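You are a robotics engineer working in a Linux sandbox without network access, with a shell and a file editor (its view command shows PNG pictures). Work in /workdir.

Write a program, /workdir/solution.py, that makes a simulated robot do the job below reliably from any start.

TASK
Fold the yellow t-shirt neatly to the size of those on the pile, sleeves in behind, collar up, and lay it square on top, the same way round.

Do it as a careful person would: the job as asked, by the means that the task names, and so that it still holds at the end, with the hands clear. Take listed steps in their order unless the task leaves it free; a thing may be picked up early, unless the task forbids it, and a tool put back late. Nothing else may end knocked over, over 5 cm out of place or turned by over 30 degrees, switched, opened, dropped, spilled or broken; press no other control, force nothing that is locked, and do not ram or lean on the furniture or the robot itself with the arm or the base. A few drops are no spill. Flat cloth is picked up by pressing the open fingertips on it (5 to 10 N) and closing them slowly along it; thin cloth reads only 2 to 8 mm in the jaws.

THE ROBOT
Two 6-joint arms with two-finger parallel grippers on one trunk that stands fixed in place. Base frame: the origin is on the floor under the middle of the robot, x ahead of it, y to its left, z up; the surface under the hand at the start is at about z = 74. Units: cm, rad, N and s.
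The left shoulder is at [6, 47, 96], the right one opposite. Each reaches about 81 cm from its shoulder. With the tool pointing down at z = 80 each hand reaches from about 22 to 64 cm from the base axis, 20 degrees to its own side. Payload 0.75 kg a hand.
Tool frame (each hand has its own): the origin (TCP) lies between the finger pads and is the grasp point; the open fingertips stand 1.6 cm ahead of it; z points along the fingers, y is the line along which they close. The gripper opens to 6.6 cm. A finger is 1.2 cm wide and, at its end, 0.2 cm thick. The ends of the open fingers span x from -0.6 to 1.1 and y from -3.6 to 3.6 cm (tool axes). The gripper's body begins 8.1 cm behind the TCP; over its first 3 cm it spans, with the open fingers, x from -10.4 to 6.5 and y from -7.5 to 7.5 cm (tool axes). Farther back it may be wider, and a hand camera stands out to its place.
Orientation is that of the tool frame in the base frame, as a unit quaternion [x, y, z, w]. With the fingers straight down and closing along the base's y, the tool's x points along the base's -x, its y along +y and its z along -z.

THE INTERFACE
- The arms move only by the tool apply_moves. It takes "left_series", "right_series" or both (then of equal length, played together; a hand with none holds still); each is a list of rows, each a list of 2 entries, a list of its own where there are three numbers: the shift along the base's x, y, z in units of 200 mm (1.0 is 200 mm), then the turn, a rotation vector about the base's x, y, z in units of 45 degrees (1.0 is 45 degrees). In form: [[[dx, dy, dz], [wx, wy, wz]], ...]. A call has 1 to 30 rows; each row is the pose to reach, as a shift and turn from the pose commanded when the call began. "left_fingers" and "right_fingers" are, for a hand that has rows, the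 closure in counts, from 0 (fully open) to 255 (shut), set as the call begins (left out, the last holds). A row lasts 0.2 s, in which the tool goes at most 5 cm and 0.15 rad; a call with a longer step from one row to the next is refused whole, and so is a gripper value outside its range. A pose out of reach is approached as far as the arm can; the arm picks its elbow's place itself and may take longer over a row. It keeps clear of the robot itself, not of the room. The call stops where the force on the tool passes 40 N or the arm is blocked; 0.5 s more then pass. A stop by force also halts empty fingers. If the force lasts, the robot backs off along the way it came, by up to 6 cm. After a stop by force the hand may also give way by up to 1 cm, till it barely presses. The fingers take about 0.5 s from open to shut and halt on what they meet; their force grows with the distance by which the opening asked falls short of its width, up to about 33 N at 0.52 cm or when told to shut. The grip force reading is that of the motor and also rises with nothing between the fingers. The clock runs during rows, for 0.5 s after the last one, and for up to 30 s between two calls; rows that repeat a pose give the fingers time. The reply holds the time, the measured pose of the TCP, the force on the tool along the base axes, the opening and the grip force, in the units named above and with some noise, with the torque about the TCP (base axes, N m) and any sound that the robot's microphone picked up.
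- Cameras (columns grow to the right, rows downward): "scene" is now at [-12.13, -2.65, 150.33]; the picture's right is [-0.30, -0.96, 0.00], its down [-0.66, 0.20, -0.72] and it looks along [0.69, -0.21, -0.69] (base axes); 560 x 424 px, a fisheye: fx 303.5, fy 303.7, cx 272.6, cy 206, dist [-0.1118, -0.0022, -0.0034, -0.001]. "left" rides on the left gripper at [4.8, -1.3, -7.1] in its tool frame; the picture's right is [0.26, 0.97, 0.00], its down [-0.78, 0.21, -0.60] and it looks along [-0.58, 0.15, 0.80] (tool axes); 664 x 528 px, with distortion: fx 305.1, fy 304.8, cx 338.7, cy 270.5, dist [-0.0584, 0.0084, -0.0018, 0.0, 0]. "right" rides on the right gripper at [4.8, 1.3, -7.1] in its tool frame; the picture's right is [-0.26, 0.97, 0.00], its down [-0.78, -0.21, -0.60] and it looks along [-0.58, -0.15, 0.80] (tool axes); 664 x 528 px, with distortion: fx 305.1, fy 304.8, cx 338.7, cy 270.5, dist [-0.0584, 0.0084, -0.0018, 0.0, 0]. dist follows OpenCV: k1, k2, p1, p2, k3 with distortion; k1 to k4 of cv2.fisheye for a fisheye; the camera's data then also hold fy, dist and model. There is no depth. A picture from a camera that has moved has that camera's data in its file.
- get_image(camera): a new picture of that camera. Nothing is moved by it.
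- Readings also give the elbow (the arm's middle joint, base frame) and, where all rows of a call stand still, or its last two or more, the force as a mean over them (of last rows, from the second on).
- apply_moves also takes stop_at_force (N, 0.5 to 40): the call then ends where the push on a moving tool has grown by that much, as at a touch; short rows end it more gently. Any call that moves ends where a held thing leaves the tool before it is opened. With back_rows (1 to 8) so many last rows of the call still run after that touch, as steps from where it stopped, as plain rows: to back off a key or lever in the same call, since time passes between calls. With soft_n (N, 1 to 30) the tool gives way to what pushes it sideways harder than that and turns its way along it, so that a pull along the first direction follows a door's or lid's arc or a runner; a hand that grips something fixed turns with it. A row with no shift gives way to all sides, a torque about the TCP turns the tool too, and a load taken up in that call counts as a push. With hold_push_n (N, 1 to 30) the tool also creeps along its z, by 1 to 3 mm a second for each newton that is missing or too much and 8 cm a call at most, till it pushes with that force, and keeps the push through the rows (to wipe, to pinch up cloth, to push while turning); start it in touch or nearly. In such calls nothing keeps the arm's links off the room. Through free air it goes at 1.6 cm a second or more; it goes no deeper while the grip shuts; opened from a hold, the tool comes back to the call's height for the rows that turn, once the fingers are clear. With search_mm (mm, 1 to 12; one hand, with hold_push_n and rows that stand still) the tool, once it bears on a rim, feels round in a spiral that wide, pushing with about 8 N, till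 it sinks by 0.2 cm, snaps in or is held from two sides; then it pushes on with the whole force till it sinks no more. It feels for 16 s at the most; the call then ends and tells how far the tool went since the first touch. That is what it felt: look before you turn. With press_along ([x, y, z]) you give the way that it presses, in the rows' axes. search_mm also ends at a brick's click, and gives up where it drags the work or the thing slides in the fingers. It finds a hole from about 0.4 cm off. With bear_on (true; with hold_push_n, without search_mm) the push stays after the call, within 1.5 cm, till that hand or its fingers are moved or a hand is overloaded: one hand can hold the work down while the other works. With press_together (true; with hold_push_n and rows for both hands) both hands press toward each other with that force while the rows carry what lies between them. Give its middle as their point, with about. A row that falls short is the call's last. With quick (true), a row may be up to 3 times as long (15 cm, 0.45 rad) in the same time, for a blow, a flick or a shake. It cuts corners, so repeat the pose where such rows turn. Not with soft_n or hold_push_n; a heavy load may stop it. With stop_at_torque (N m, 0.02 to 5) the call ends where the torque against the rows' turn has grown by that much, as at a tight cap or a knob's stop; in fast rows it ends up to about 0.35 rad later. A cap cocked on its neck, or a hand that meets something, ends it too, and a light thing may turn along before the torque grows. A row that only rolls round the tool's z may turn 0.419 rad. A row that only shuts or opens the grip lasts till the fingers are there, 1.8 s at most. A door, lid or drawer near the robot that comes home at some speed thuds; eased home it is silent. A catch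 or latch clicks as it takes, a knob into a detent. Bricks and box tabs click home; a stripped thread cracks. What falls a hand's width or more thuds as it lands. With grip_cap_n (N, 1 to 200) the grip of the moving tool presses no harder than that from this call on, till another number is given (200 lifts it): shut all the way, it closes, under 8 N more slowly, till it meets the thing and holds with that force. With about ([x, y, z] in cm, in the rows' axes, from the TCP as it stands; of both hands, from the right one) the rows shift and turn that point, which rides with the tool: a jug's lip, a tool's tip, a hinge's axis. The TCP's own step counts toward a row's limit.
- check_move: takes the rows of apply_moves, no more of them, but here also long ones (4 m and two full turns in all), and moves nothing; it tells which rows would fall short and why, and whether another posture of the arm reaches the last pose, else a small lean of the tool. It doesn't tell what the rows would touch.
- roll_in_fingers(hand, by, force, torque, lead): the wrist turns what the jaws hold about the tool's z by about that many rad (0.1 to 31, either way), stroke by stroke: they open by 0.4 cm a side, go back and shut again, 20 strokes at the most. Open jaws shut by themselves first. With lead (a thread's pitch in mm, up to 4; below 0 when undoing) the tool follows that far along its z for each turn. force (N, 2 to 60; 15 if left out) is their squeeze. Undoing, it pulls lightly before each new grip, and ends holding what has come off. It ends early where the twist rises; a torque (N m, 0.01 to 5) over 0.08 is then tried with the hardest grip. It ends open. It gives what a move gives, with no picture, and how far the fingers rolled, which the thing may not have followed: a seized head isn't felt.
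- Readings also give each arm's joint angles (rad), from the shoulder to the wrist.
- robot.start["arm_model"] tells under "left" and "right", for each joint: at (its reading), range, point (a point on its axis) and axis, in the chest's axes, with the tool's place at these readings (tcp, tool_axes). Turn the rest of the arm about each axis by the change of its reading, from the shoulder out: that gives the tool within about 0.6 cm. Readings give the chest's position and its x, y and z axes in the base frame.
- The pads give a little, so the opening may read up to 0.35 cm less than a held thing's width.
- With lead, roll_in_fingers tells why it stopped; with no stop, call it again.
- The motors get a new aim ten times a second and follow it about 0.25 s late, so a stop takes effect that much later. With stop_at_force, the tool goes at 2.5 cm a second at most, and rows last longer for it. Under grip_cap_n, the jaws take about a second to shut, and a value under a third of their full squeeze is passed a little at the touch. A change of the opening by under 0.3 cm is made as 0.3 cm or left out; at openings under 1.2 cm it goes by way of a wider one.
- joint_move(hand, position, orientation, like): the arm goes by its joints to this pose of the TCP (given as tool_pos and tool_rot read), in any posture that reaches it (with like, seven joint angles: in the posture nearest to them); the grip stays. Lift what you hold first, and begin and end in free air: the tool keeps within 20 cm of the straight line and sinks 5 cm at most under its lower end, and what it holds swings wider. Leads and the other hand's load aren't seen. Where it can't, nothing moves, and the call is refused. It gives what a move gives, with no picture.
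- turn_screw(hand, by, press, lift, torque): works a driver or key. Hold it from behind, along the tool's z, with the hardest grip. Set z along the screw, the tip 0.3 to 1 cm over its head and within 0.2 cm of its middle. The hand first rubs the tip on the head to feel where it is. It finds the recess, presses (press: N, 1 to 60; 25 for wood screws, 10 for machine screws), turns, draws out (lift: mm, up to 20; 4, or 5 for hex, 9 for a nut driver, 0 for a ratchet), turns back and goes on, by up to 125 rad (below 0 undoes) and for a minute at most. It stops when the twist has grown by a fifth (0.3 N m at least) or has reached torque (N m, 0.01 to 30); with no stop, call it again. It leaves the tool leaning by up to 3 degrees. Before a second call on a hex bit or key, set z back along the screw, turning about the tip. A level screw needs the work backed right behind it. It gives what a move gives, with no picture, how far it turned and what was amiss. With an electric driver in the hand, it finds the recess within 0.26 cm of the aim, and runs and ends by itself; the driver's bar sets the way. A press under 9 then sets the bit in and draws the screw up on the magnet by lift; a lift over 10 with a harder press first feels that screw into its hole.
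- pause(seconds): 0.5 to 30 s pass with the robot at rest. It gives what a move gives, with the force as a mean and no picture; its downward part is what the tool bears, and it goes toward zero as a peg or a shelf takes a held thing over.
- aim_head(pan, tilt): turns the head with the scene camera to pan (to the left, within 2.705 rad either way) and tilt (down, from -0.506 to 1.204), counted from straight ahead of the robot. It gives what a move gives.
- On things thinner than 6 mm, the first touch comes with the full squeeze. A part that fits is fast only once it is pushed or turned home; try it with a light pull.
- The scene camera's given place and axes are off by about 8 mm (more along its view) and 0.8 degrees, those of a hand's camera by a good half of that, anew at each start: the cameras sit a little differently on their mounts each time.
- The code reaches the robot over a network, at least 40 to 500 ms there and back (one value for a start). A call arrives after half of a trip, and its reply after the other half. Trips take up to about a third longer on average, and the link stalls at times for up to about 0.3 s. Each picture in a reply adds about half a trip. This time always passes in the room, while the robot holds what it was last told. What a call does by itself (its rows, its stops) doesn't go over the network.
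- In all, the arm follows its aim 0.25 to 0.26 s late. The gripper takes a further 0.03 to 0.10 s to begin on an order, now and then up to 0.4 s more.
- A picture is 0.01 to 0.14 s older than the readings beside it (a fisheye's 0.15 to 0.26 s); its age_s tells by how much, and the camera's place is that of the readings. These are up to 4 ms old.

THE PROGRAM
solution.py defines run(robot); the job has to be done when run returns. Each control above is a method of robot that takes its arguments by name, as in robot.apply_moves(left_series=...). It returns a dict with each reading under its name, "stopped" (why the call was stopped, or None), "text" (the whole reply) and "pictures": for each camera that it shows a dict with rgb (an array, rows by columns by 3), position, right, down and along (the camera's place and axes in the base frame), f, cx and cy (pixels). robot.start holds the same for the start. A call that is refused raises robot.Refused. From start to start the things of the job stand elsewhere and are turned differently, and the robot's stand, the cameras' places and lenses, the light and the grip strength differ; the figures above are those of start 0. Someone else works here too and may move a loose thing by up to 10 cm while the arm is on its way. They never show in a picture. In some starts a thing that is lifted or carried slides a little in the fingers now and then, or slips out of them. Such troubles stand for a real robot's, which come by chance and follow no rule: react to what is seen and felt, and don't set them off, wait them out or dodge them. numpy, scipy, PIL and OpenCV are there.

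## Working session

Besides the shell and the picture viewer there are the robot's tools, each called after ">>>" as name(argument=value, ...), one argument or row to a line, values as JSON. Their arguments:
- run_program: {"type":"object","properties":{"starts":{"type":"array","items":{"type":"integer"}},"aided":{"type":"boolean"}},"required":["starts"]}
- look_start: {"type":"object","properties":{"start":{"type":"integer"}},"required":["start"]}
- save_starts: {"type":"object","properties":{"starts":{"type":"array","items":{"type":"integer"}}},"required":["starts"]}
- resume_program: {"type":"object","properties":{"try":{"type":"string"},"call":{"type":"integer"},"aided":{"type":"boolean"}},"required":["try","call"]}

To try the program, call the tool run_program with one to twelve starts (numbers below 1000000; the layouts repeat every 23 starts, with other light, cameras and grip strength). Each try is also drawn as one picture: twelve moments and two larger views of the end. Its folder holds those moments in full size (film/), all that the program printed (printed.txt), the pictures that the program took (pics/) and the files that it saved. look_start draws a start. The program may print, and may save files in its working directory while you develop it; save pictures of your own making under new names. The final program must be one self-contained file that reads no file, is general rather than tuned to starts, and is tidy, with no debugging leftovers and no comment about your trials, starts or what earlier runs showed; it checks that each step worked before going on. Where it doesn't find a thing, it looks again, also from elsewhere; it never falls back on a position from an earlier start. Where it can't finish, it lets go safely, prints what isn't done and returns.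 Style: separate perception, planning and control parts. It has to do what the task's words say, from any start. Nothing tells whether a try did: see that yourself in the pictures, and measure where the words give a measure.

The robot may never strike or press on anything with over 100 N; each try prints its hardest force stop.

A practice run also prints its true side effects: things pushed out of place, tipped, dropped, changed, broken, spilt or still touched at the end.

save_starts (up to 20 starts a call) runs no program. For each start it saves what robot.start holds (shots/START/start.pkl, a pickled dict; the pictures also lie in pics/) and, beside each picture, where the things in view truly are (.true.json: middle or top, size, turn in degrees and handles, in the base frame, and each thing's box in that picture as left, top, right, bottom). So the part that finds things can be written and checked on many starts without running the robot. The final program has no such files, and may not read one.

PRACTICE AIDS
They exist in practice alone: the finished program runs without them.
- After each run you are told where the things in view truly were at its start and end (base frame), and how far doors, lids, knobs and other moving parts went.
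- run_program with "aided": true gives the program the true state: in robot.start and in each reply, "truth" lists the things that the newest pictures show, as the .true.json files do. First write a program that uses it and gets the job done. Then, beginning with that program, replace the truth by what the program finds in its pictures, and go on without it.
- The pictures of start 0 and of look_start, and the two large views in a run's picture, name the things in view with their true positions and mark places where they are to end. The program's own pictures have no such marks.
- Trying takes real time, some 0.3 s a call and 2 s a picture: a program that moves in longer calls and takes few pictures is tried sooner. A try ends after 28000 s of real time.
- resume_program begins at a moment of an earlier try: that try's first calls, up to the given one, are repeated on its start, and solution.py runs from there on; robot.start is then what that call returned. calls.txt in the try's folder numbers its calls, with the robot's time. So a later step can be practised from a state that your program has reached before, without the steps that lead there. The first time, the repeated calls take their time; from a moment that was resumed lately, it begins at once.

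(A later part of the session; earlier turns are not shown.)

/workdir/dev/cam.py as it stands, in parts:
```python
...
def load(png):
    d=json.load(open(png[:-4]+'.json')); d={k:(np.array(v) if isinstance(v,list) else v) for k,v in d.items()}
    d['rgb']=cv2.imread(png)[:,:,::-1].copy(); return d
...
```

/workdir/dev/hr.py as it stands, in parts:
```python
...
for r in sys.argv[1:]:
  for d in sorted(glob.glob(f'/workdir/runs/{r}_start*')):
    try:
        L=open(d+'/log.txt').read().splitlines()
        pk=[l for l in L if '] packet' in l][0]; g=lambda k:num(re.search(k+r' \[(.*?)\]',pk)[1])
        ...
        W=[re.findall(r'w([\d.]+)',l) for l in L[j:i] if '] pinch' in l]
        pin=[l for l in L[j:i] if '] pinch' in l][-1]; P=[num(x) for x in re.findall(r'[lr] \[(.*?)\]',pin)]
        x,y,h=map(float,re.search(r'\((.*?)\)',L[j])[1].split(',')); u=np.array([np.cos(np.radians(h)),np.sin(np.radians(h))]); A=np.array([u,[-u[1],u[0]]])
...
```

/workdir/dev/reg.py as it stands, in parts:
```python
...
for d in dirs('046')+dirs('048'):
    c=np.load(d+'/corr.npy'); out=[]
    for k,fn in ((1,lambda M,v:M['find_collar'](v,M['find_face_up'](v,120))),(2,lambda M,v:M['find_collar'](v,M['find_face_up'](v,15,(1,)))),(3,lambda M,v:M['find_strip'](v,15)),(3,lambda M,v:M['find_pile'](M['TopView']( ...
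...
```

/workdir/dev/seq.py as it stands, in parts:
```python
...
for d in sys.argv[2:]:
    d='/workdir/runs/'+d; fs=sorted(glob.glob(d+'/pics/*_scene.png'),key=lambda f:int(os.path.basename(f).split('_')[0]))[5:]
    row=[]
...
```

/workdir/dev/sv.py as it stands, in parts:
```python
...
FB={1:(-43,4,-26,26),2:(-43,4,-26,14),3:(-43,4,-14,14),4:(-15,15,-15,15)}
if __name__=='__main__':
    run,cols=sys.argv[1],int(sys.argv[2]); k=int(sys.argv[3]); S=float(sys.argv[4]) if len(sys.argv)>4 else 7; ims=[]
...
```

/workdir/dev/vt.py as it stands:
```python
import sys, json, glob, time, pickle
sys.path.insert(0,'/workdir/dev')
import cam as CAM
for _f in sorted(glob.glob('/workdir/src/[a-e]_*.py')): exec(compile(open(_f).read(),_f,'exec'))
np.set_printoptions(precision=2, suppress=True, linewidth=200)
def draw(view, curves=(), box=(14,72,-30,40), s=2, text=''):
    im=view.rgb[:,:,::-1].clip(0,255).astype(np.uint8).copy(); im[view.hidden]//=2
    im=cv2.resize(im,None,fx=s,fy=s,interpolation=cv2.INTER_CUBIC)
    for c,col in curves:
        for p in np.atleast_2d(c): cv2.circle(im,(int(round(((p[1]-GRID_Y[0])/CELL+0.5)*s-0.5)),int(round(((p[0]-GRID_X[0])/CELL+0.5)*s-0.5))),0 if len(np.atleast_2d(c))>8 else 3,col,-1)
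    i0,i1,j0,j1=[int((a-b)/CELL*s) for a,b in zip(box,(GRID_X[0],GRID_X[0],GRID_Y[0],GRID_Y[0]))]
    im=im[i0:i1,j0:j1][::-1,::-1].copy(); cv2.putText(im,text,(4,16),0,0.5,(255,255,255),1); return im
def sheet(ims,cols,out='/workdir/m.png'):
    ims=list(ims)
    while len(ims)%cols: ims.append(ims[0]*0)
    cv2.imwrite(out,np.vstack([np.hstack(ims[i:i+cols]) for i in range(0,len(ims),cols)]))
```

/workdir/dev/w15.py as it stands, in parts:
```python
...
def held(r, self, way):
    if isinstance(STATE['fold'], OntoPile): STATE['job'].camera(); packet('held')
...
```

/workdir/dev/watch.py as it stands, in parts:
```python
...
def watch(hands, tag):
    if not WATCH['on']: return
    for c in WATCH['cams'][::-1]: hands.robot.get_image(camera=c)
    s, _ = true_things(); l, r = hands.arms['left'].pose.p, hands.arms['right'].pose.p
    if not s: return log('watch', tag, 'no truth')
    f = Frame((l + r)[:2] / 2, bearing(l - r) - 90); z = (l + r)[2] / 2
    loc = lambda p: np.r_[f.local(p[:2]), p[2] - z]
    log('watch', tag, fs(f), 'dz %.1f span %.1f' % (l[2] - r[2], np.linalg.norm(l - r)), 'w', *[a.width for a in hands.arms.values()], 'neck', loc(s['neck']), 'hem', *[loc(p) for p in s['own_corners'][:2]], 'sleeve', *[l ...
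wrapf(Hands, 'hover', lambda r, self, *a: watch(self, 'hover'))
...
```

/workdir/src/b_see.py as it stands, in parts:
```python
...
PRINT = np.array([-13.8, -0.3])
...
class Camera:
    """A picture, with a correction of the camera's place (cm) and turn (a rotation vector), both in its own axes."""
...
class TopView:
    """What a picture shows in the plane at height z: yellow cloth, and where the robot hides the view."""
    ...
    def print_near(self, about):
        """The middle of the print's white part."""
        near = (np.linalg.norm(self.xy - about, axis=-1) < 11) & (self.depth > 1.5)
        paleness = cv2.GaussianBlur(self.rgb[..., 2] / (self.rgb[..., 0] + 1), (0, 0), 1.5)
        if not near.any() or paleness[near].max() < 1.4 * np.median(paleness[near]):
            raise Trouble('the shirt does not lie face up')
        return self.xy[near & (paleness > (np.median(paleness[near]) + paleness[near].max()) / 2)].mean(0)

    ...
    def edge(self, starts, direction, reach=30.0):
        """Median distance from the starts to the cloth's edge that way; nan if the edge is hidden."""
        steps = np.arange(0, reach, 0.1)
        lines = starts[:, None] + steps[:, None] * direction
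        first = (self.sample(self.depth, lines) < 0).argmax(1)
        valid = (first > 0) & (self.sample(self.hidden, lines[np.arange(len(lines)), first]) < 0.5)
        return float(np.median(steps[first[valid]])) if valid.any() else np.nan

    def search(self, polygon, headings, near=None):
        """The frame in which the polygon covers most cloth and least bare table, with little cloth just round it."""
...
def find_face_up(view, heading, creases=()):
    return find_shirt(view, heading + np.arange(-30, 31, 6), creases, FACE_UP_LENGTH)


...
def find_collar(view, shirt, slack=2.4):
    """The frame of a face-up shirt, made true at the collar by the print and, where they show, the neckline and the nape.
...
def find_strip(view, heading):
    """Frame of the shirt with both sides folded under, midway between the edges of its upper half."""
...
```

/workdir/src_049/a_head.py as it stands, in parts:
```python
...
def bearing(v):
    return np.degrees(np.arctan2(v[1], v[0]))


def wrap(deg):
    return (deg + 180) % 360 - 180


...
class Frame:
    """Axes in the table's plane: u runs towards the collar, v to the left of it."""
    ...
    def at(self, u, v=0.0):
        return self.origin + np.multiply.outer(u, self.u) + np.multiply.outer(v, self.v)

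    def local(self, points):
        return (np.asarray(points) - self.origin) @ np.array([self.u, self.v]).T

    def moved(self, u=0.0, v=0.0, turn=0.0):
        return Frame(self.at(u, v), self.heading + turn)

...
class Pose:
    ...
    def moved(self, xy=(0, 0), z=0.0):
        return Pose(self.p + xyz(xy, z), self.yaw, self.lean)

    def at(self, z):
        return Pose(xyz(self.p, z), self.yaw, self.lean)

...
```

View /workdir/m.png

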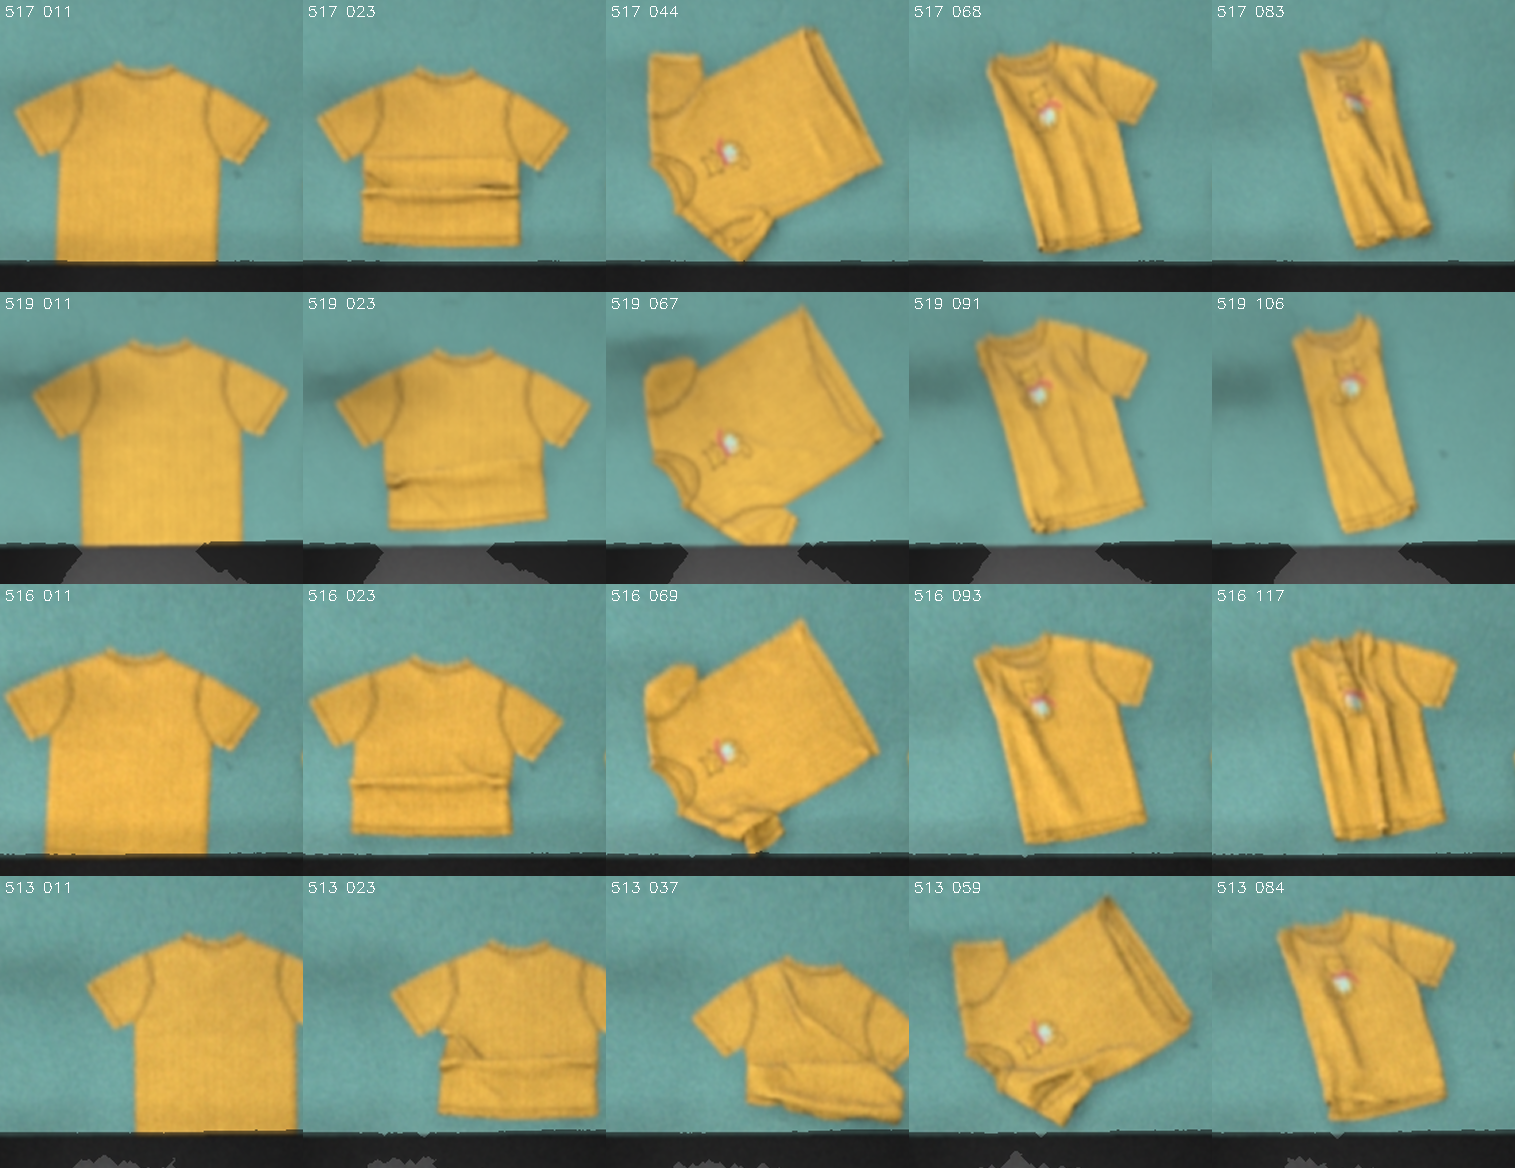

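```bash
cd /workdir/dev; for s in 513 516 517; do echo $s; awk '{ printf "%s%s", ($4=="get_image"? "\n["$1" "$2"] " : ""), ($4=="get_image"?"":sprintf("%.1f ", $2-p)); p=$2 } END {print ""}' ../runs/050_start$s/calls.txt | tr '\n' ' ' | fold -w 220; echo; done; ls ../runs/050_start513/film ../runs/050_start516/film | tr '\n' ' '; cat ../runs/050_start513/pics/037_scene.json
```

```text
513
1.4 3.5  [3 5.1] 2.2  [5 7.5] 1.8  [7 9.5] 2.4  [9 12.1] 3.1  [11 15.4] 3.7  [13 19.3] 1.8 1.9 1.4 1.1 1.4 1.6 2.7  [21 31.4] 3.7  [23 35.3] 1.8 1.9 1.3 1.7 1.6 2.7 0.9 1.7 2.7  [33 51.8] 3.7  [35 55.7] 1.8 1.9 1.3 1.7 4
.5 2.5 2.8 2.7 2.5 1.5  [46 79.1] 1.6 1.7 4.0  [50 86.6] 4.6  [52 91.4] 2.3 2.0 1.6 1.9 2.0 2.2 3.1 2.1 2.3 2.3 2.5 1.3  [65 117.2] 1.0 1.7 5.3 1.3  [70 126.7] 5.1  [72 131.9] 2.6 1.9 0.9 2.7 1.3 1.7 1.7 1.4 1.7 3.9  [83
 151.8] 5.6 2.1 1.7 0.9 1.1 1.3 1.3 1.3 1.3 1.7 2.1  [95 172.3] 5.4 2.3 1.7 0.9 1.1 1.3 1.3 1.2 1.3 1.3 1.7 2.1  [108 194.1] 3.0 1.7 0.9 1.1 1.3 1.3 1.3 1.7 2.3  [118 208.9] 2.8  [120 211.9] 4.7  [122 216.8] 1.8 1.9 1.2 
2.3 2.3 2.4 1.5 2.1 2.2 1.4 1.5 5.5 1.5  [136 244.6] 5.5 2.0 1.7 1.0 1.1 1.3 1.3 1.3 1.7 2.5  [147 264.1] 5.5 2.3 1.7 0.9 1.1 1.3 1.3 1.3 1.3 1.3 1.8 2.7  [160 286.8] 3.9 1.7 0.8 1.2 1.2 1.3 1.3 1.3 1.4 1.7 2.1  [172 304
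.9] 5.2 2.1 1.7 0.9 1.1 1.2 1.3 1.3 1.7 2.1  [183 323.7] 3.0 1.7 0.9 1.3 1.3 1.1 1.9 2.1  [192 337.2] 3.0 1.7 0.9 1.1 1.4 1.9 2.1  [200 349.5] 3.6  [202 353.3]  
516
1.4 3.6  [3 5.3] 2.4  [5 8.0] 2.0  [7 10.3] 2.6  [9 13.2] 3.3  [11 16.8] 4.7  [13 21.8] 2.0 2.0 1.3 1.2 1.5 1.7 3.4  [21 35.2] 4.5  [23 40.0] 2.0 2.0 1.5 1.8 4.1 2.8 2.8 2.9 2.6 1.7  [34 64.5] 2.6 2.7 3.4 2.6 2.9 2.8 2.7
 1.8  [43 86.3] 2.3 2.9 3.4 2.6 2.8 2.9 2.8 1.6  [52 107.9] 1.3 1.8 4.1  [56 115.4] 4.1  [58 119.8] 2.5 2.1 1.2 2.1 2.0 2.5 3.3 2.2 2.5 2.4 2.7 1.5  [71 147.1] 1.7 1.8 5.5 1.4  [76 157.9] 5.1  [78 163.3] 2.2 2.1 1.4 1.2 
1.4 1.8 2.1 1.4 1.2 1.4 1.9 2.0 1.4 1.3 1.6 1.4 1.2 3.9  [97 194.5] 4.5  [99 199.3] 2.0 2.1 1.0 3.0 1.5 1.6 2.0 1.0 1.8 3.9  [110 219.5] 3.2 1.8 1.1 1.2 1.4 1.5 1.9 2.2  [119 234.1] 3.8  [121 238.2] 4.9  [123 243.4] 2.0 
2.6 1.4 2.7 2.2 2.4 1.4 2.3 2.2 1.6 1.6 5.7 1.4  [137 273.2] 3.8 1.9 1.0 1.2 1.4 1.4 1.9 2.6  [146 288.8] 3.8  [148 292.9] 2.3  
517
1.5 3.5  [3 5.1] 2.1  [5 7.3] 1.6  [7 9.2] 2.3  [9 11.6] 3.0  [11 14.7] 4.2  [13 18.9] 1.7 1.9 1.5 1.2 0.8 1.4 3.2  [21 30.7] 4.2  [23 35.0] 1.7 1.8 1.3 1.6 4.0 2.4 2.8 2.7 2.4 1.6  [34 57.4] 1.5 1.6 3.8  [38 64.5] 3.9  
[40 68.5] 1.7 1.8 1.0 1.9 1.8 2.0 3.0 2.0 2.2 2.2 2.5 1.2  [53 91.9] 1.4 1.6 5.3 1.2  [58 101.5] 4.8  [60 106.4] 2.2 1.8 1.3 2.9 1.2 1.4 1.6 1.4 1.6 3.6  [71 125.5] 5.5 2.0 1.6 0.8 1.1 1.2 1.2 1.2 1.2 1.2 1.6 2.1  [84 14
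6.3] 5.1 2.2 1.6 0.8 1.1 1.2 1.2 1.2 1.2 1.2 1.7 1.8  [97 166.7] 2.9 1.6 0.8 1.0 1.4 1.1 1.6 2.0  [106 179.2] 3.0 1.6 0.8 1.0 1.2 1.3 1.2 1.7 2.0  [116 193.1] 3.0  [118 196.2] 4.8  [120 201.1] 1.7 1.9 1.0 2.2 1.8 2.7 1.2
 2.1 2.2 0.8 1.6 5.3 1.4  [134 227.1] 3.8 1.6 0.8 1.0 1.2 1.2 1.2 1.2 1.7 2.4  [145 243.3] 5.3 2.0 1.6 0.8 1.1 1.4 1.2 1.6 1.8  [155 260.2] 3.7  [157 264.0]  
../runs/050_start513/film: 00_0s.png 01_19s.png 02_47s.png 03_77s.png 04_103s.png 05_132s.png 06_172s.png 07_212s.png 08_264s.png 09_303s.png 10_324s.png 11_354s.png  ../runs/050_start516/film: 00_0s.png 01_13s.png 02_40s.png 03_62s.png 04_82s.png 05_115s.png 06_135s.png 07_173s.png 08_199s.png 09_234s.png 10_288s.png 11_295s.png {"position": [-12.5, 0.01, 149.17], "right": [0.0016, -1.0, 0.0], "down": [-0.7841, -0.0013, -0.6206], "along": [0.6206, 0.001, -0.7841], "f": 303.5, "cx": 272.6, "cy": 206.0, "fy": 303.7, "dist": [-0.1118, -0.0022, -0.0034, -0.001], "model": "fisheye", "age_s": 0.182}
```

View /workdir/runs/050_start513/film.png

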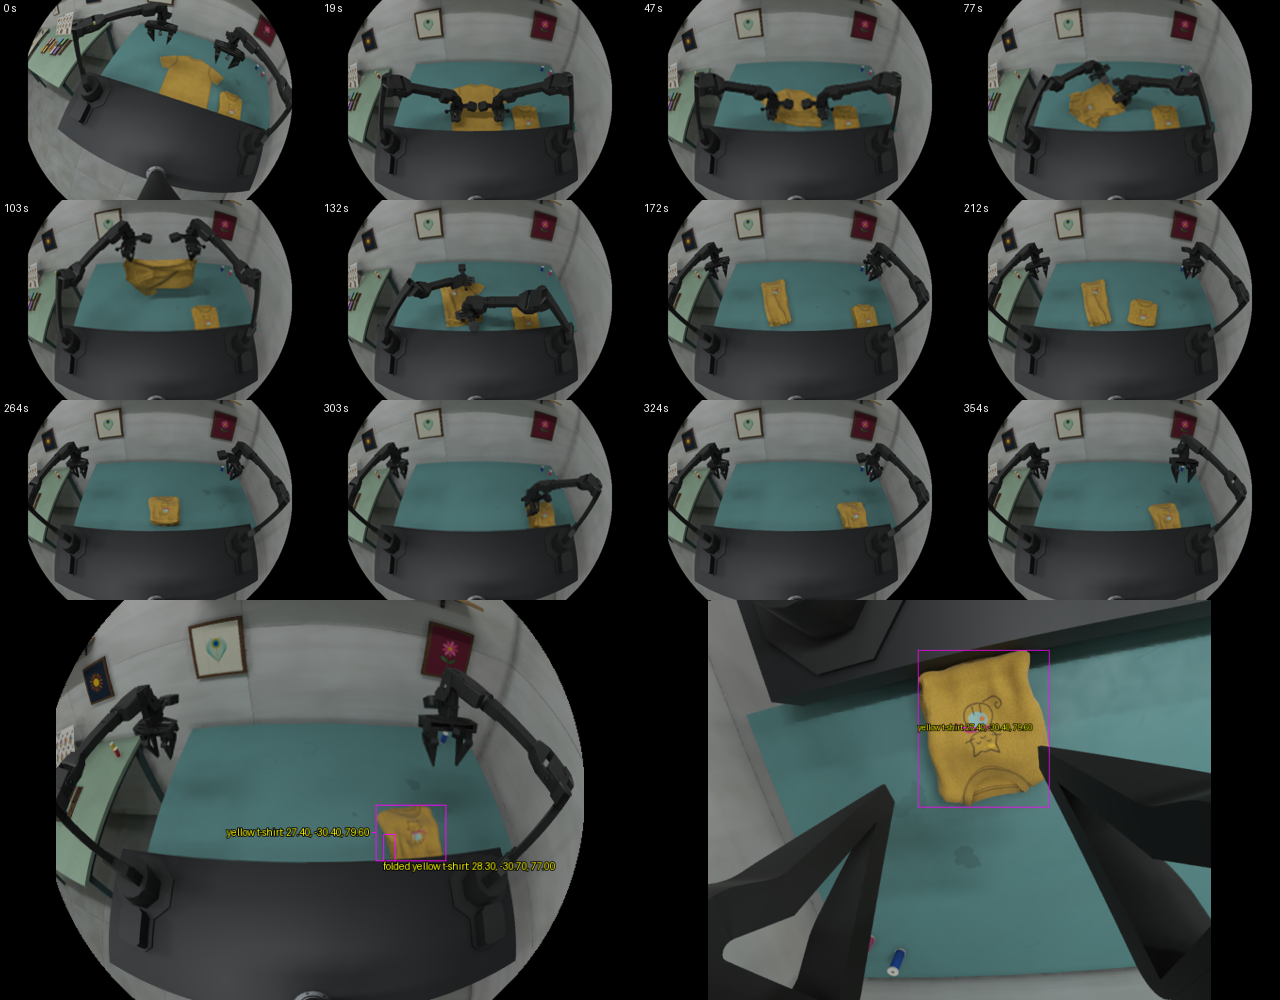

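```bash
cd /workdir/dev; cat > fs.py <<'E'
"""fs.py runs : pictures held / after the first side in clean or dev runs"""
from vt import *
import os
def stages(d):
    fs=sorted(glob.glob(d+'/pics/*_scene.png'),key=lambda f:int(os.path.basename(f).split('_')[0]))[5:]
    c=np.load(d+'/corr.npy') if os.path.exists(d+'/corr.npy') else np.zeros(6)
    V=[]
    for f in fs:
        try: V.append(TopView(Camera(CAM.load(f),c)))
        except Trouble: pass
    free=lambda v:v.hidden[(v.xy[...,0]>24)&(v.xy[...,0]<60)&(abs(v.xy[...,1]-5)<25)].mean()<0.03
    box=lambda v,x0,x1,y0,y1:v.cloth[(v.xy[...,0]>x0)&(v.xy[...,0]<x1)&(v.xy[...,1]>y0)&(v.xy[...,1]<y1)].mean()
    k=[i for i,v in enumerate(V) if free(v) and box(v,52,58,17,22)>0.7 and box(v,30,45,23,33)<0.1]
    one=k[0]; strip=[i for i in k if box(V[i],52,58,-3,2)<0.1][0]
    return V[one-1],V[one],V[strip]
if __name__=='__main__':
  ims=[]
  for r in sys.argv[1:]:
    for d in sorted(glob.glob(f'/workdir/runs/{r}_start*')):
        try: held,one,strip=stages(d)
        except Exception as e: print(d,e); continue
        f=find_face_up(one,15,(1,)); w=[sum(one.edge(f.at(u+np.linspace(-1,1,5)),s*f.v) for s in (1,-1)) for u in (-35,-28,-21,-10)]
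        g=find_strip(strip,15); e=np.array([[strip.edge(g.at(u+np.linspace(-1,1,5)),s*g.v) for s in (1,-1)] for u in (-35,-28,-19.3,-12,-5)])
        print(d[-12:],'one',np.round(w,1),'strip w',e.sum(1).round(1),'mid',((e[:,0]-e[:,1])/2).round(1)[:2])
        held.rgb=held.rgb*1.4; ims.append(draw(held,box=(18,68,-14,30),s=1.1,text=d[-3:]))
  sheet(ims[-24:],8)
E
python fs.py 046 048 049 050
```

```text
046_start400 one [30.  30.  30.1 46.4] strip w [14.6 15.9 16.8 17.2 18.5] mid [-0.1  0.3]
046_start401 one [20.6 22.  22.4 33.8] strip w [12.5 14.6 15.6 20.7 18.8] mid [0.1 0.2]
046_start402 one [21.1 21.6 21.7 30.2] strip w [12.5 14.5 15.8 16.7 18.2] mid [-0.4 -0.1]
046_start403 one [22.2 22.3 22.6 31.2] strip w [15.7 15.5 15.6 15.7 16.8] mid [0.  0.1]
046_start404 one [21.5 22.  22.  30.9] strip w [13.9 14.7 15.5 16.2 17.8] mid [-0.1  0.2]
046_start405 one [21.5 21.2 20.7 28.6] strip w [14.5 14.6 14.8 14.9 15.9] mid [-1.  -0.2]
046_start406 one [20.5 21.9 22.2 30.9] strip w [14.4 15.3 15.9 16.3 17.4] mid [-1.2 -0.2]
046_start407 one [20.6 21.2 21.8 31.2] strip w [12.  13.1 14.3 15.1 16. ] mid [-0.1 -0.1]
046_start408 one [20.8 21.4 21.2 27.4] strip w [13.3 15.  16.1 16.6 18. ] mid [-0.5 -0.2]
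046_start409 one [20.2 20.9 21.2 30. ] strip w [14.  15.  15.3 15.  15.5] mid [-0.2  0.1]
046_start410 one [21.8 23.4 22.8 30.9] strip w [14.  14.7 15.1 15.4 16. ] mid [-0.5  0.2]
046_start411 one [21.5 21.3 21.7 29.7] strip w [13.8 15.5 16.3 16.7 17.4] mid [ 0.1 -0.1]
048_start401 one [21.6 21.7 22.  30.9] strip w [13.8 14.8 15.8 16.7 18. ] mid [0.2 0.3]
048_start412 one [30.1 30.1 30.  46.5] strip w [14.8 15.6 16.  16.8 17.7] mid [-0.9 -0.3]
048_start413 one [22.3 22.5 22.2 30.2] strip w [15.5 16.  16.4 16.9 17.9] mid [-0.3  0. ]
048_start414 one [22.7 23.2 23.4 30.8] strip w [16.9 16.7 16.7 16.4 16.8] mid [-0.2  0. ]
048_start415 one [21.6 21.8 21.9 30.8] strip w [15.6 15.6 15.5 16.3 17.6] mid [0.3 0.1]
048_start416 one [30.1 29.8 29.8 46.3] strip w [14.  13.8 14.5 14.9 15.6] mid [-0.6  0. ]
048_start417 one [21.8 21.9 21.6 30.6] strip w [15.6 15.9 15.3 15.3 16. ] mid [-0.3  0.1]
048_start418 one [22.3 23.3 23.  30.7] strip w [15.6 16.7 16.  15.6 16.4] mid [-0.8 -0.1]
048_start419 one [22.  22.3 22.1 30. ] strip w [14.8 15.3 15.6 15.8 17.3] mid [0.2 0.2]
048_start420 one [30.1 29.9 30.1 46.4] strip w [14.9 15.2 14.8 15.1 15.9] mid [0.4 0.4]
048_start421 one [22.2 22.5 22.4 30.7] strip w [15.5 15.8 16.3 16.6 18. ] mid [-0.6 -0.1]
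048_start422 one [22.3 22.4 22.4 29.5] strip w [16.3 16.3 16.  15.7 15.7] mid [-0.1  0.1]
/workdir/runs/049_start500 list index out of range
049_start501 one [20.3 21.2 20.7 29.2] strip w [14.3 15.1 14.6 14.1 14.3] mid [-0.7  0.1]
049_start502 one [22.3 23.  23.1 28.5] strip w [15.9 15.6 15.8 15.1 14.7] mid [0.  0.1]
049_start503 one [22.2 22.1 22.  29.6] strip w [15.2 15.2 14.7 14.4 14.2] mid [-0.3 -0.2]
049_start504 one [29.9 29.8 29.9 46.2] strip w [13.8 15.2 16.  16.  17. ] mid [-1.2 -0.1]
049_start505 one [ nan 21.7 21.2 28.9] strip w [15.1 15.4 15.2 14.9 15.6] mid [-0.5 -0.4]
049_start506 one [22.8 23.  22.6 29.7] strip w [15.4 15.5 16.2 16.2 17. ] mid [-0.2  0.1]
049_start507 one [21.6 21.6 21.7 30.3] strip w [14.9 15.1 15.  15.  15.5] mid [-0.  -0.1]
049_start508 one [30.6 30.6 30.6 47.7] strip w [14.9 14.9 14.6 14.8 15.6] mid [-0.5 -0.2]
049_start509 one [21.7 21.9 21.1 28. ] strip w [14.3 15.5 15.3 15.6 16.6] mid [-0.5 -0.1]
049_start510 one [20.9 21.8 21.9 30.4] strip w [14.  15.  15.4 15.7 16.8] mid [0.  0.1]
049_start511 one [22.2 22.2 22.  30.5] strip w [15.1 15.5 15.8 15.8 17.3] mid [-0.4  0.1]
050_start512 one [30.6 30.6 30.6 47.4] strip w [15.5 16.4 16.4 16.4 17.3] mid [-0.3 -0.1]
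050_start513 one [22.1 22.4 22.  30.2] strip w [14.  14.8 16.  16.3 17.6] mid [-0.4  0.1]
050_start514 one [20.8 21.8 21.8 29.8] strip w [14.2 14.7 14.1 14.  14.7] mid [-0.1  0.2]
050_start515 one [30.6 30.3 30.5 47.1] strip w [14.7 14.6 14.4 14.3 15. ] mid [-0.9 -0.2]
050_start516 one [23.  22.8 22.5 30.8] strip w [13.5 14.7 16.1 17.2 19.5] mid [-0.4 -0.1]
050_start517 one [19.5 19.8 20.1 27.4] strip w [14.7 14.8 14.8 15.  15.5] mid [-1.  -0.3]
050_start518 one [21.9 22.1 21.9 27.7] strip w [15.6 16.1 15.6 15.5 15.8] mid [-0.1  0. ]
050_start519 one [21.6 21.4 21.1 28.8] strip w [14.9 15.2 14.9 14.9 15.8] mid [-0.8 -0.3]
050_start520 one [30.9 30.6 30.8 47.6] strip w [16.1 15.2 13.8 14.4 15.1] mid [0.4 0.4]
050_start521 one [21.5 21.8 21.7 29.5] strip w [14.7 14.9 15.8 16.1 17.5] mid [-0.5 -0.1]
050_start522 one [22.4 22.8 23.  31.5] strip w [14.9 15.7 16.  16.6 17.7] mid [-0.6 -0.4]
050_start526 one [21.9 22.8 22.8 30.8] strip w [14.3 14.5 15.4 15.8 16.1] mid [-0.5 -0.2]
```

View /workdir/m.png

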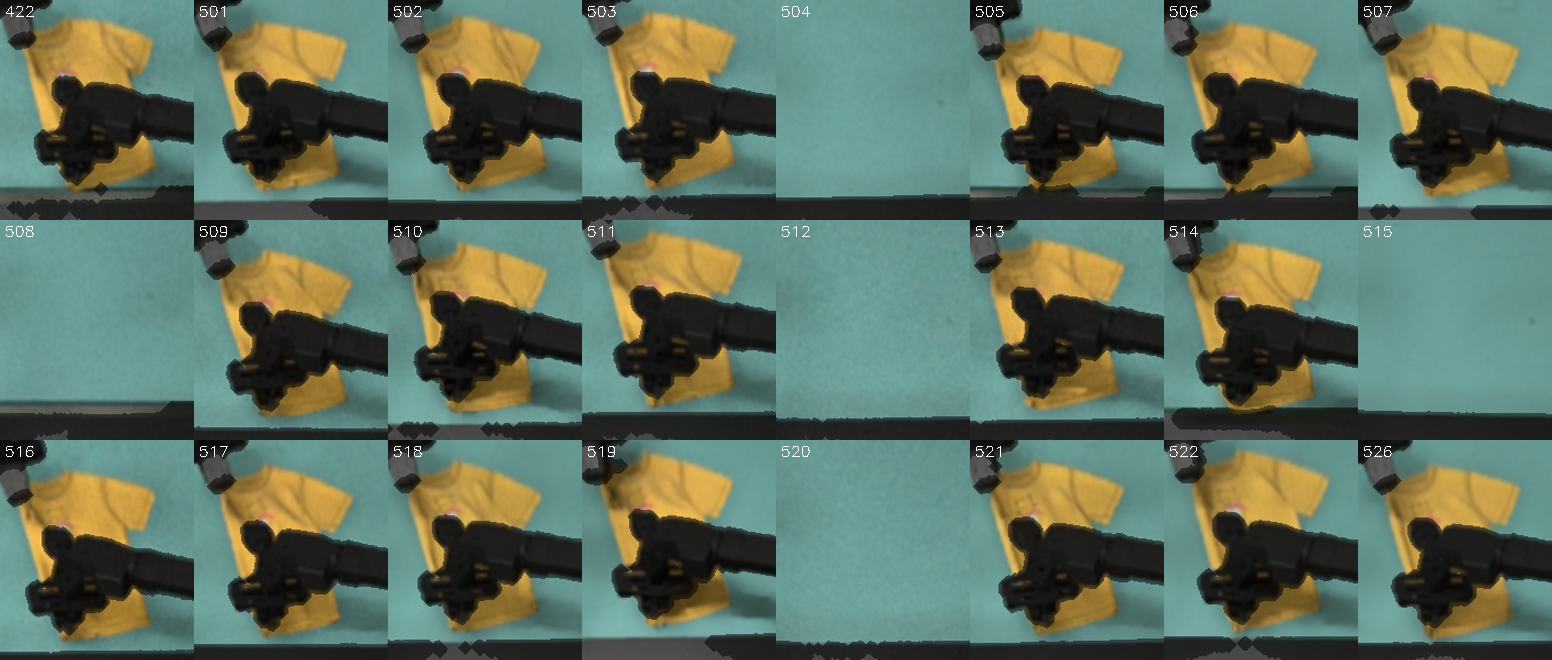

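```bash
cd /workdir/dev; sed -i "s/and box(v,30,45,23,33)<0.1\]/and box(v,30,45,23,33)<0.1 and v.cloth[v.xy[...,1]>-14].sum()*CELL**2<1050]/" fs.py; cat > fs2.py <<'E'
from fs import *
R=[]; ims=[]
for r in sys.argv[1:]:
    for d in sorted(glob.glob(f'/workdir/runs/{r}_start*')):
        try: held,one,strip=stages(d); f=find_face_up(one,15,(1,)); g=find_strip(strip,15); c1=find_collar(one,f); c2=find_collar(strip,g)
        except Exception as e: print(d,e); continue
        a=f.moved(0,f.local(c1.origin)[1]); b=g.moved(0,g.local(c2.origin)[1])
        E=lambda v,fr,u,s:v.edge(fr.at(u+np.linspace(-1,1,5)),s*fr.v)
        p1=a.local(one.print_near(a.at(*PRINT))); p2=b.local(strip.print_near(b.at(*PRINT)))
        row=[E(one,a,-5,1),E(one,a,-13,1),E(one,a,-9,-1),wrap(c1.heading-f.heading),p1[1],E(strip,b,-5,1),E(strip,b,-5,-1),E(strip,b,-13,1),E(strip,b,-13,-1),*a.local(b.origin),wrap(b.heading-a.heading),p2[1]]
        R.append((row[5]+row[6],row,d[-12:],one,strip,a))
print('             oneL5 oneL13 sleeve turn print |  L5    R5   L13   R13 | du    dv   dh  print')
R.sort(key=lambda r:r[0])
for w,row,n,*_ in R: print(n,' '.join('%5.1f'%x for x in row),'%5.1f'%w)
X=np.array([r[1]+[r[0]] for r in R]); print(np.nanmean(X,0).round(1)); print(np.nanstd(X,0).round(1)); print(np.corrcoef(X[~np.isnan(X).any(1)].T)[-1].round(2))
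for w,row,n,one,strip,a in R[:8]+R[-4:]:
    for v in (one,strip): v.rgb=v.rgb*1.4; ims.append(draw(v,[(a.at(-4.7,-8.4),(0,0,255)),(a.origin,(255,0,0))],box=(42,70,-6,28),s=1.85,text=n[-3:]))
sheet(ims,6)
E
python fs2.py 046 048 049 050
```

```text
/workdir/runs/049_start500 list index out of range
             oneL5 oneL13 sleeve turn print |  L5    R5   L13   R13 | du    dv   dh  print
049_start503   7.6   7.4  21.7   3.0  -1.0   7.2   6.9   7.5   7.0   1.6  -3.1  -2.4  -0.2  14.1
049_start501   7.2   6.4  22.3   4.0  -1.2   6.4   8.0   6.0   8.0   0.3  -1.4  -2.0  -1.7  14.4
050_start514   7.6   7.1  22.6   4.0  -1.2   7.2   7.5   6.5   7.2   0.2  -1.8  -1.2  -0.7  14.7
049_start502   8.0   7.5  20.4   5.0  -1.4   7.1   7.6   7.1   8.1   0.4  -1.7   0.6  -1.6  14.7
050_start515   7.5   6.5  22.5  -3.0  -0.9   7.3   7.7   7.1   7.2   1.2  -2.4  -3.7  -0.1  15.0
050_start520   8.5   8.0  23.1   1.0  -0.5   8.0   7.0   7.7   6.6   0.6  -2.5  -0.3  -0.4  15.0
046_start409   8.4   7.6  21.2   6.0  -0.4   7.4   8.1   7.0   8.0   0.3  -2.1  -4.1  -0.8  15.5
050_start517   8.3   7.9  18.4   0.0  -0.3   7.3   8.2   7.1   7.8   0.2  -1.3  -1.1  -0.5  15.5
048_start416   8.0   7.3  22.0   7.0  -0.7   7.6   8.0   7.1   7.7   1.0  -1.5  -3.7  -0.9  15.6
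049_start505   7.7   7.0  21.6   3.0  -1.0   7.1   8.5   6.7   8.2   0.7  -1.1  -1.6  -1.8  15.6
049_start507   8.4   7.8  21.5   1.0  -0.5   7.8   7.8   7.4   7.5   0.6  -1.9  -1.9  -1.0  15.6
049_start508   8.5   8.0  21.7   0.0  -0.3   8.0   7.6   7.6   7.0   1.4  -2.2  -2.6  -0.3  15.6
048_start422   8.1   7.8  20.9   2.0  -0.8   7.7   8.0   7.7   8.0   0.6  -2.2  -0.7  -0.5  15.7
050_start518   9.1   8.6  17.9   1.0  -0.5   7.3   8.4   7.2   8.3   0.7  -2.3  -4.5  -1.4  15.7
050_start519   8.1   7.3  20.2   2.0  -0.8   8.1   7.7   7.7   7.1   0.3  -3.0  -3.4  -0.6  15.8
048_start420   8.9   8.3  22.6  -1.0  -0.1   7.9   8.0   7.4   7.6   0.1  -1.5  -0.8  -0.8  15.9
046_start405   8.1   7.5  19.5   7.0  -0.7   7.1   8.8   6.7   8.2   0.2  -2.0  -5.0  -1.4  15.9
046_start407   8.4   7.5  23.0  -2.0  -1.1   7.8   8.2   7.3   7.7   0.3  -1.9  -0.6  -0.7  16.0
046_start410   8.7   7.7  22.6   8.0  -0.9   8.0   8.0   7.5   7.9   0.5  -1.4  -1.6  -1.5  16.0
048_start417   8.7   7.9  21.7   1.0  -0.5   8.6   7.4   8.0   7.2   0.0  -1.8   0.1  -0.4  16.0
050_start526   8.2   8.1  22.5   2.0  -0.8   8.0   8.1   7.8   7.8   0.0  -2.4  -2.0  -1.2  16.1
048_start418   8.5   7.9  22.4   3.0  -1.0   9.7   6.8   9.1   6.4  -1.0  -3.5  -0.7  -0.3  16.5
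049_start509   8.7   7.8  18.9  -4.0  -0.6   8.5   8.1   8.0   7.5   0.1  -1.8  -1.6  -0.7  16.6
046_start403   8.8   8.1  22.1   1.0  -0.5   8.8   8.0   8.2   7.5   0.1  -2.5  -2.0  -0.4  16.8
048_start414   8.3   8.1  22.7   3.0  -1.0   8.8   8.1   8.6   7.9   0.5  -1.9  -0.1  -0.9  16.9
049_start504   8.9   7.1  22.8   8.0  -0.9   9.0   7.9   8.4   7.6  -0.0  -1.4   1.2  -1.0  16.9
049_start510   9.1   8.1  20.8   5.0  -0.2   9.5   7.4   8.6   6.9   0.4  -2.4  -2.4   0.1  16.9
049_start506   8.5   8.2  20.3   1.0  -0.5   8.8   8.2   8.3   7.9   0.3  -1.7  -0.9  -0.7  17.0
046_start406   8.9   8.5  21.7  -2.0   0.2   8.9   8.4   8.4   7.8   0.8  -1.8  -3.9  -0.3  17.3
048_start419   8.5   7.7  21.5   3.0  -1.0   9.1   8.2   8.0   7.7   0.3  -1.7   1.3  -1.1  17.3
050_start512   9.6   9.0  19.2   1.0  -0.5   8.2   9.1   7.9   8.4   0.9  -1.4  -2.7  -1.4  17.3
049_start511   8.5   8.0  22.1   0.0  -0.3   8.8   8.6   7.8   7.9   0.2  -1.7  -1.0  -1.1  17.4
050_start521   8.9   8.6  19.7  -1.0  -0.1   8.4   9.0   7.8   8.2   0.2  -3.0  -6.7  -0.3  17.4
046_start411   8.6   7.6  20.7   3.0  -1.0   9.0   8.5   8.4   8.2   0.7  -2.3  -0.7  -0.4  17.5
048_start415   9.2   8.5  21.0  -1.0  -0.1   8.8   8.7   8.2   8.0   0.1  -1.3  -0.6  -1.0  17.5
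050_start513   9.2   8.5  20.4   5.0  -0.2   8.8   8.8   8.2   8.0   0.0  -0.9  -1.5  -0.6  17.6
046_start404   8.8   8.2  22.0   6.0  -0.4   8.5   9.2   7.7   8.3  -0.2  -0.7  -1.8  -1.1  17.7
050_start522   9.5   8.9  21.4   1.0  -0.5   9.8   7.9   9.2   7.3   0.6  -3.9  -6.5  -0.3  17.7
048_start412   9.0   8.2  22.2   0.0  -0.3   8.4   9.4   7.8   8.8   0.1  -0.6  -0.4  -1.2  17.8
048_start413   8.6   8.0  20.7   3.0  -1.0   8.6   9.2   8.1   8.6   0.2  -0.8   0.4  -1.3  17.8
046_start408   8.8   8.0  18.1  -5.0  -0.4   9.5   8.5   8.6   7.8   0.4  -2.0  -3.2  -0.3  18.0
048_start401   8.8   8.1  21.9   2.0  -0.8   9.2   8.8   8.4   8.1   0.4  -1.2   0.8  -0.8  18.0
048_start421   8.4   7.9  22.5   4.0  -1.2   9.1   8.9   8.4   8.1  -0.2  -1.2   0.5  -1.2  18.0
046_start402   8.3   7.8  21.5   7.0  -0.7   9.8   8.5   8.8   7.8   0.7  -3.3  -3.7   0.2  18.3
046_start400   9.4   8.3  20.6   2.0  -0.8  10.2   8.3   9.2   7.9   0.3  -2.2   0.1  -0.5  18.5
046_start401   9.6  11.8  21.9  -1.0  -0.0  10.2   8.6  13.1   7.6  -0.2  -1.9  -3.0  -0.7  18.8
050_start516   9.2   8.1  22.0   1.0  -0.5   9.8   9.7   8.6   8.4  -0.2  -3.4  -6.0  -0.3  19.5
[ 8.6  8.  21.3  2.  -0.6  8.4  8.2  8.   7.8  0.4 -2.  -1.9 -0.8 16.6]
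[0.5 0.8 1.3 3.  0.4 0.9 0.6 1.  0.5 0.4 0.7 1.9 0.5 1.2]
[ 0.73  0.57 -0.09 -0.13  0.35  0.87  0.69  0.69  0.4  -0.4   0.02 -0.06  0.17  1.  ]
```

View /workdir/m.png

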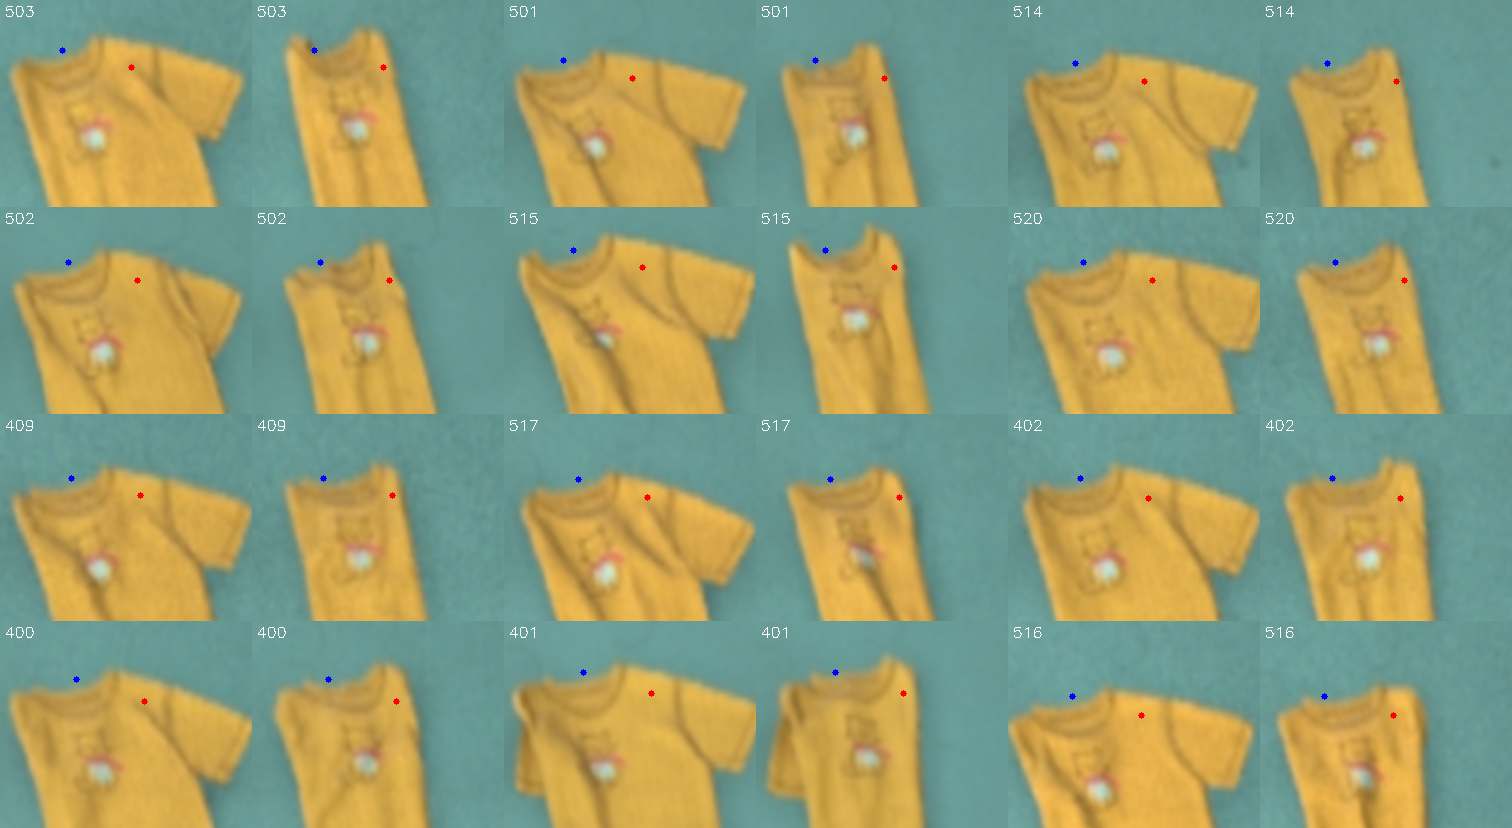

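```bash
cd /workdir/dev; cat > fs3.py <<'E'
from fs import *
import re
for r in sys.argv[1:]:
    for d in sorted(glob.glob(f'/workdir/runs/{r}_start*')):
        try: held,one,strip=stages(d); f=find_face_up(one,15,(1,))
        except Exception as e: continue
        w=[sum(one.edge(f.at(u+np.linspace(-1,1,5)),s*f.v) for s in (1,-1)) for u in (-35,-28)]
        l=[l for l in open(d+'/log.txt') if 'laid True' in l and re.search(r'l \[5\d\.\d+ +2\d',l)][-1]
        P=[np.array(list(map(float,x.split())))[:2] for x in re.findall(r'[lr] \[(.*?)\]',l)]
        c=Frame(P[1],bearing(P[0]-P[1])); q=c.local(held.xy[held.cloth]); q=q[(abs(q[:,0]-1)<5)&(q[:,1]>-27)]
        print(d[-12:],np.round(w,1),'held %.1f'%-q[:,1].min(), 'span %.1f'%np.linalg.norm(P[0]-P[1]))
E
python fs3.py 048
```

```text
048_start401 [21.6 21.7] held 19.3 span 30.8
048_start412 [21.2 22.2] held 19.6 span 30.4
048_start413 [22.3 22.5] held 19.6 span 30.9
048_start414 [22.7 23.2] held 20.0 span 30.1
048_start415 [21.6 21.8] held 19.2 span 31.2
048_start416 [20.1 20.9] held 18.1 span 29.7
048_start417 [21.8 21.9] held 20.3 span 30.8
048_start418 [22.3 23.3] held 20.7 span 31.1
048_start419 [22.  22.3] held 19.7 span 30.8
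048_start420 [22.1 22.3] held 19.2 span 31.0
048_start421 [22.2 22.5] held 19.3 span 29.8
048_start422 [22.3 22.4] held 20.2 span 30.6
```

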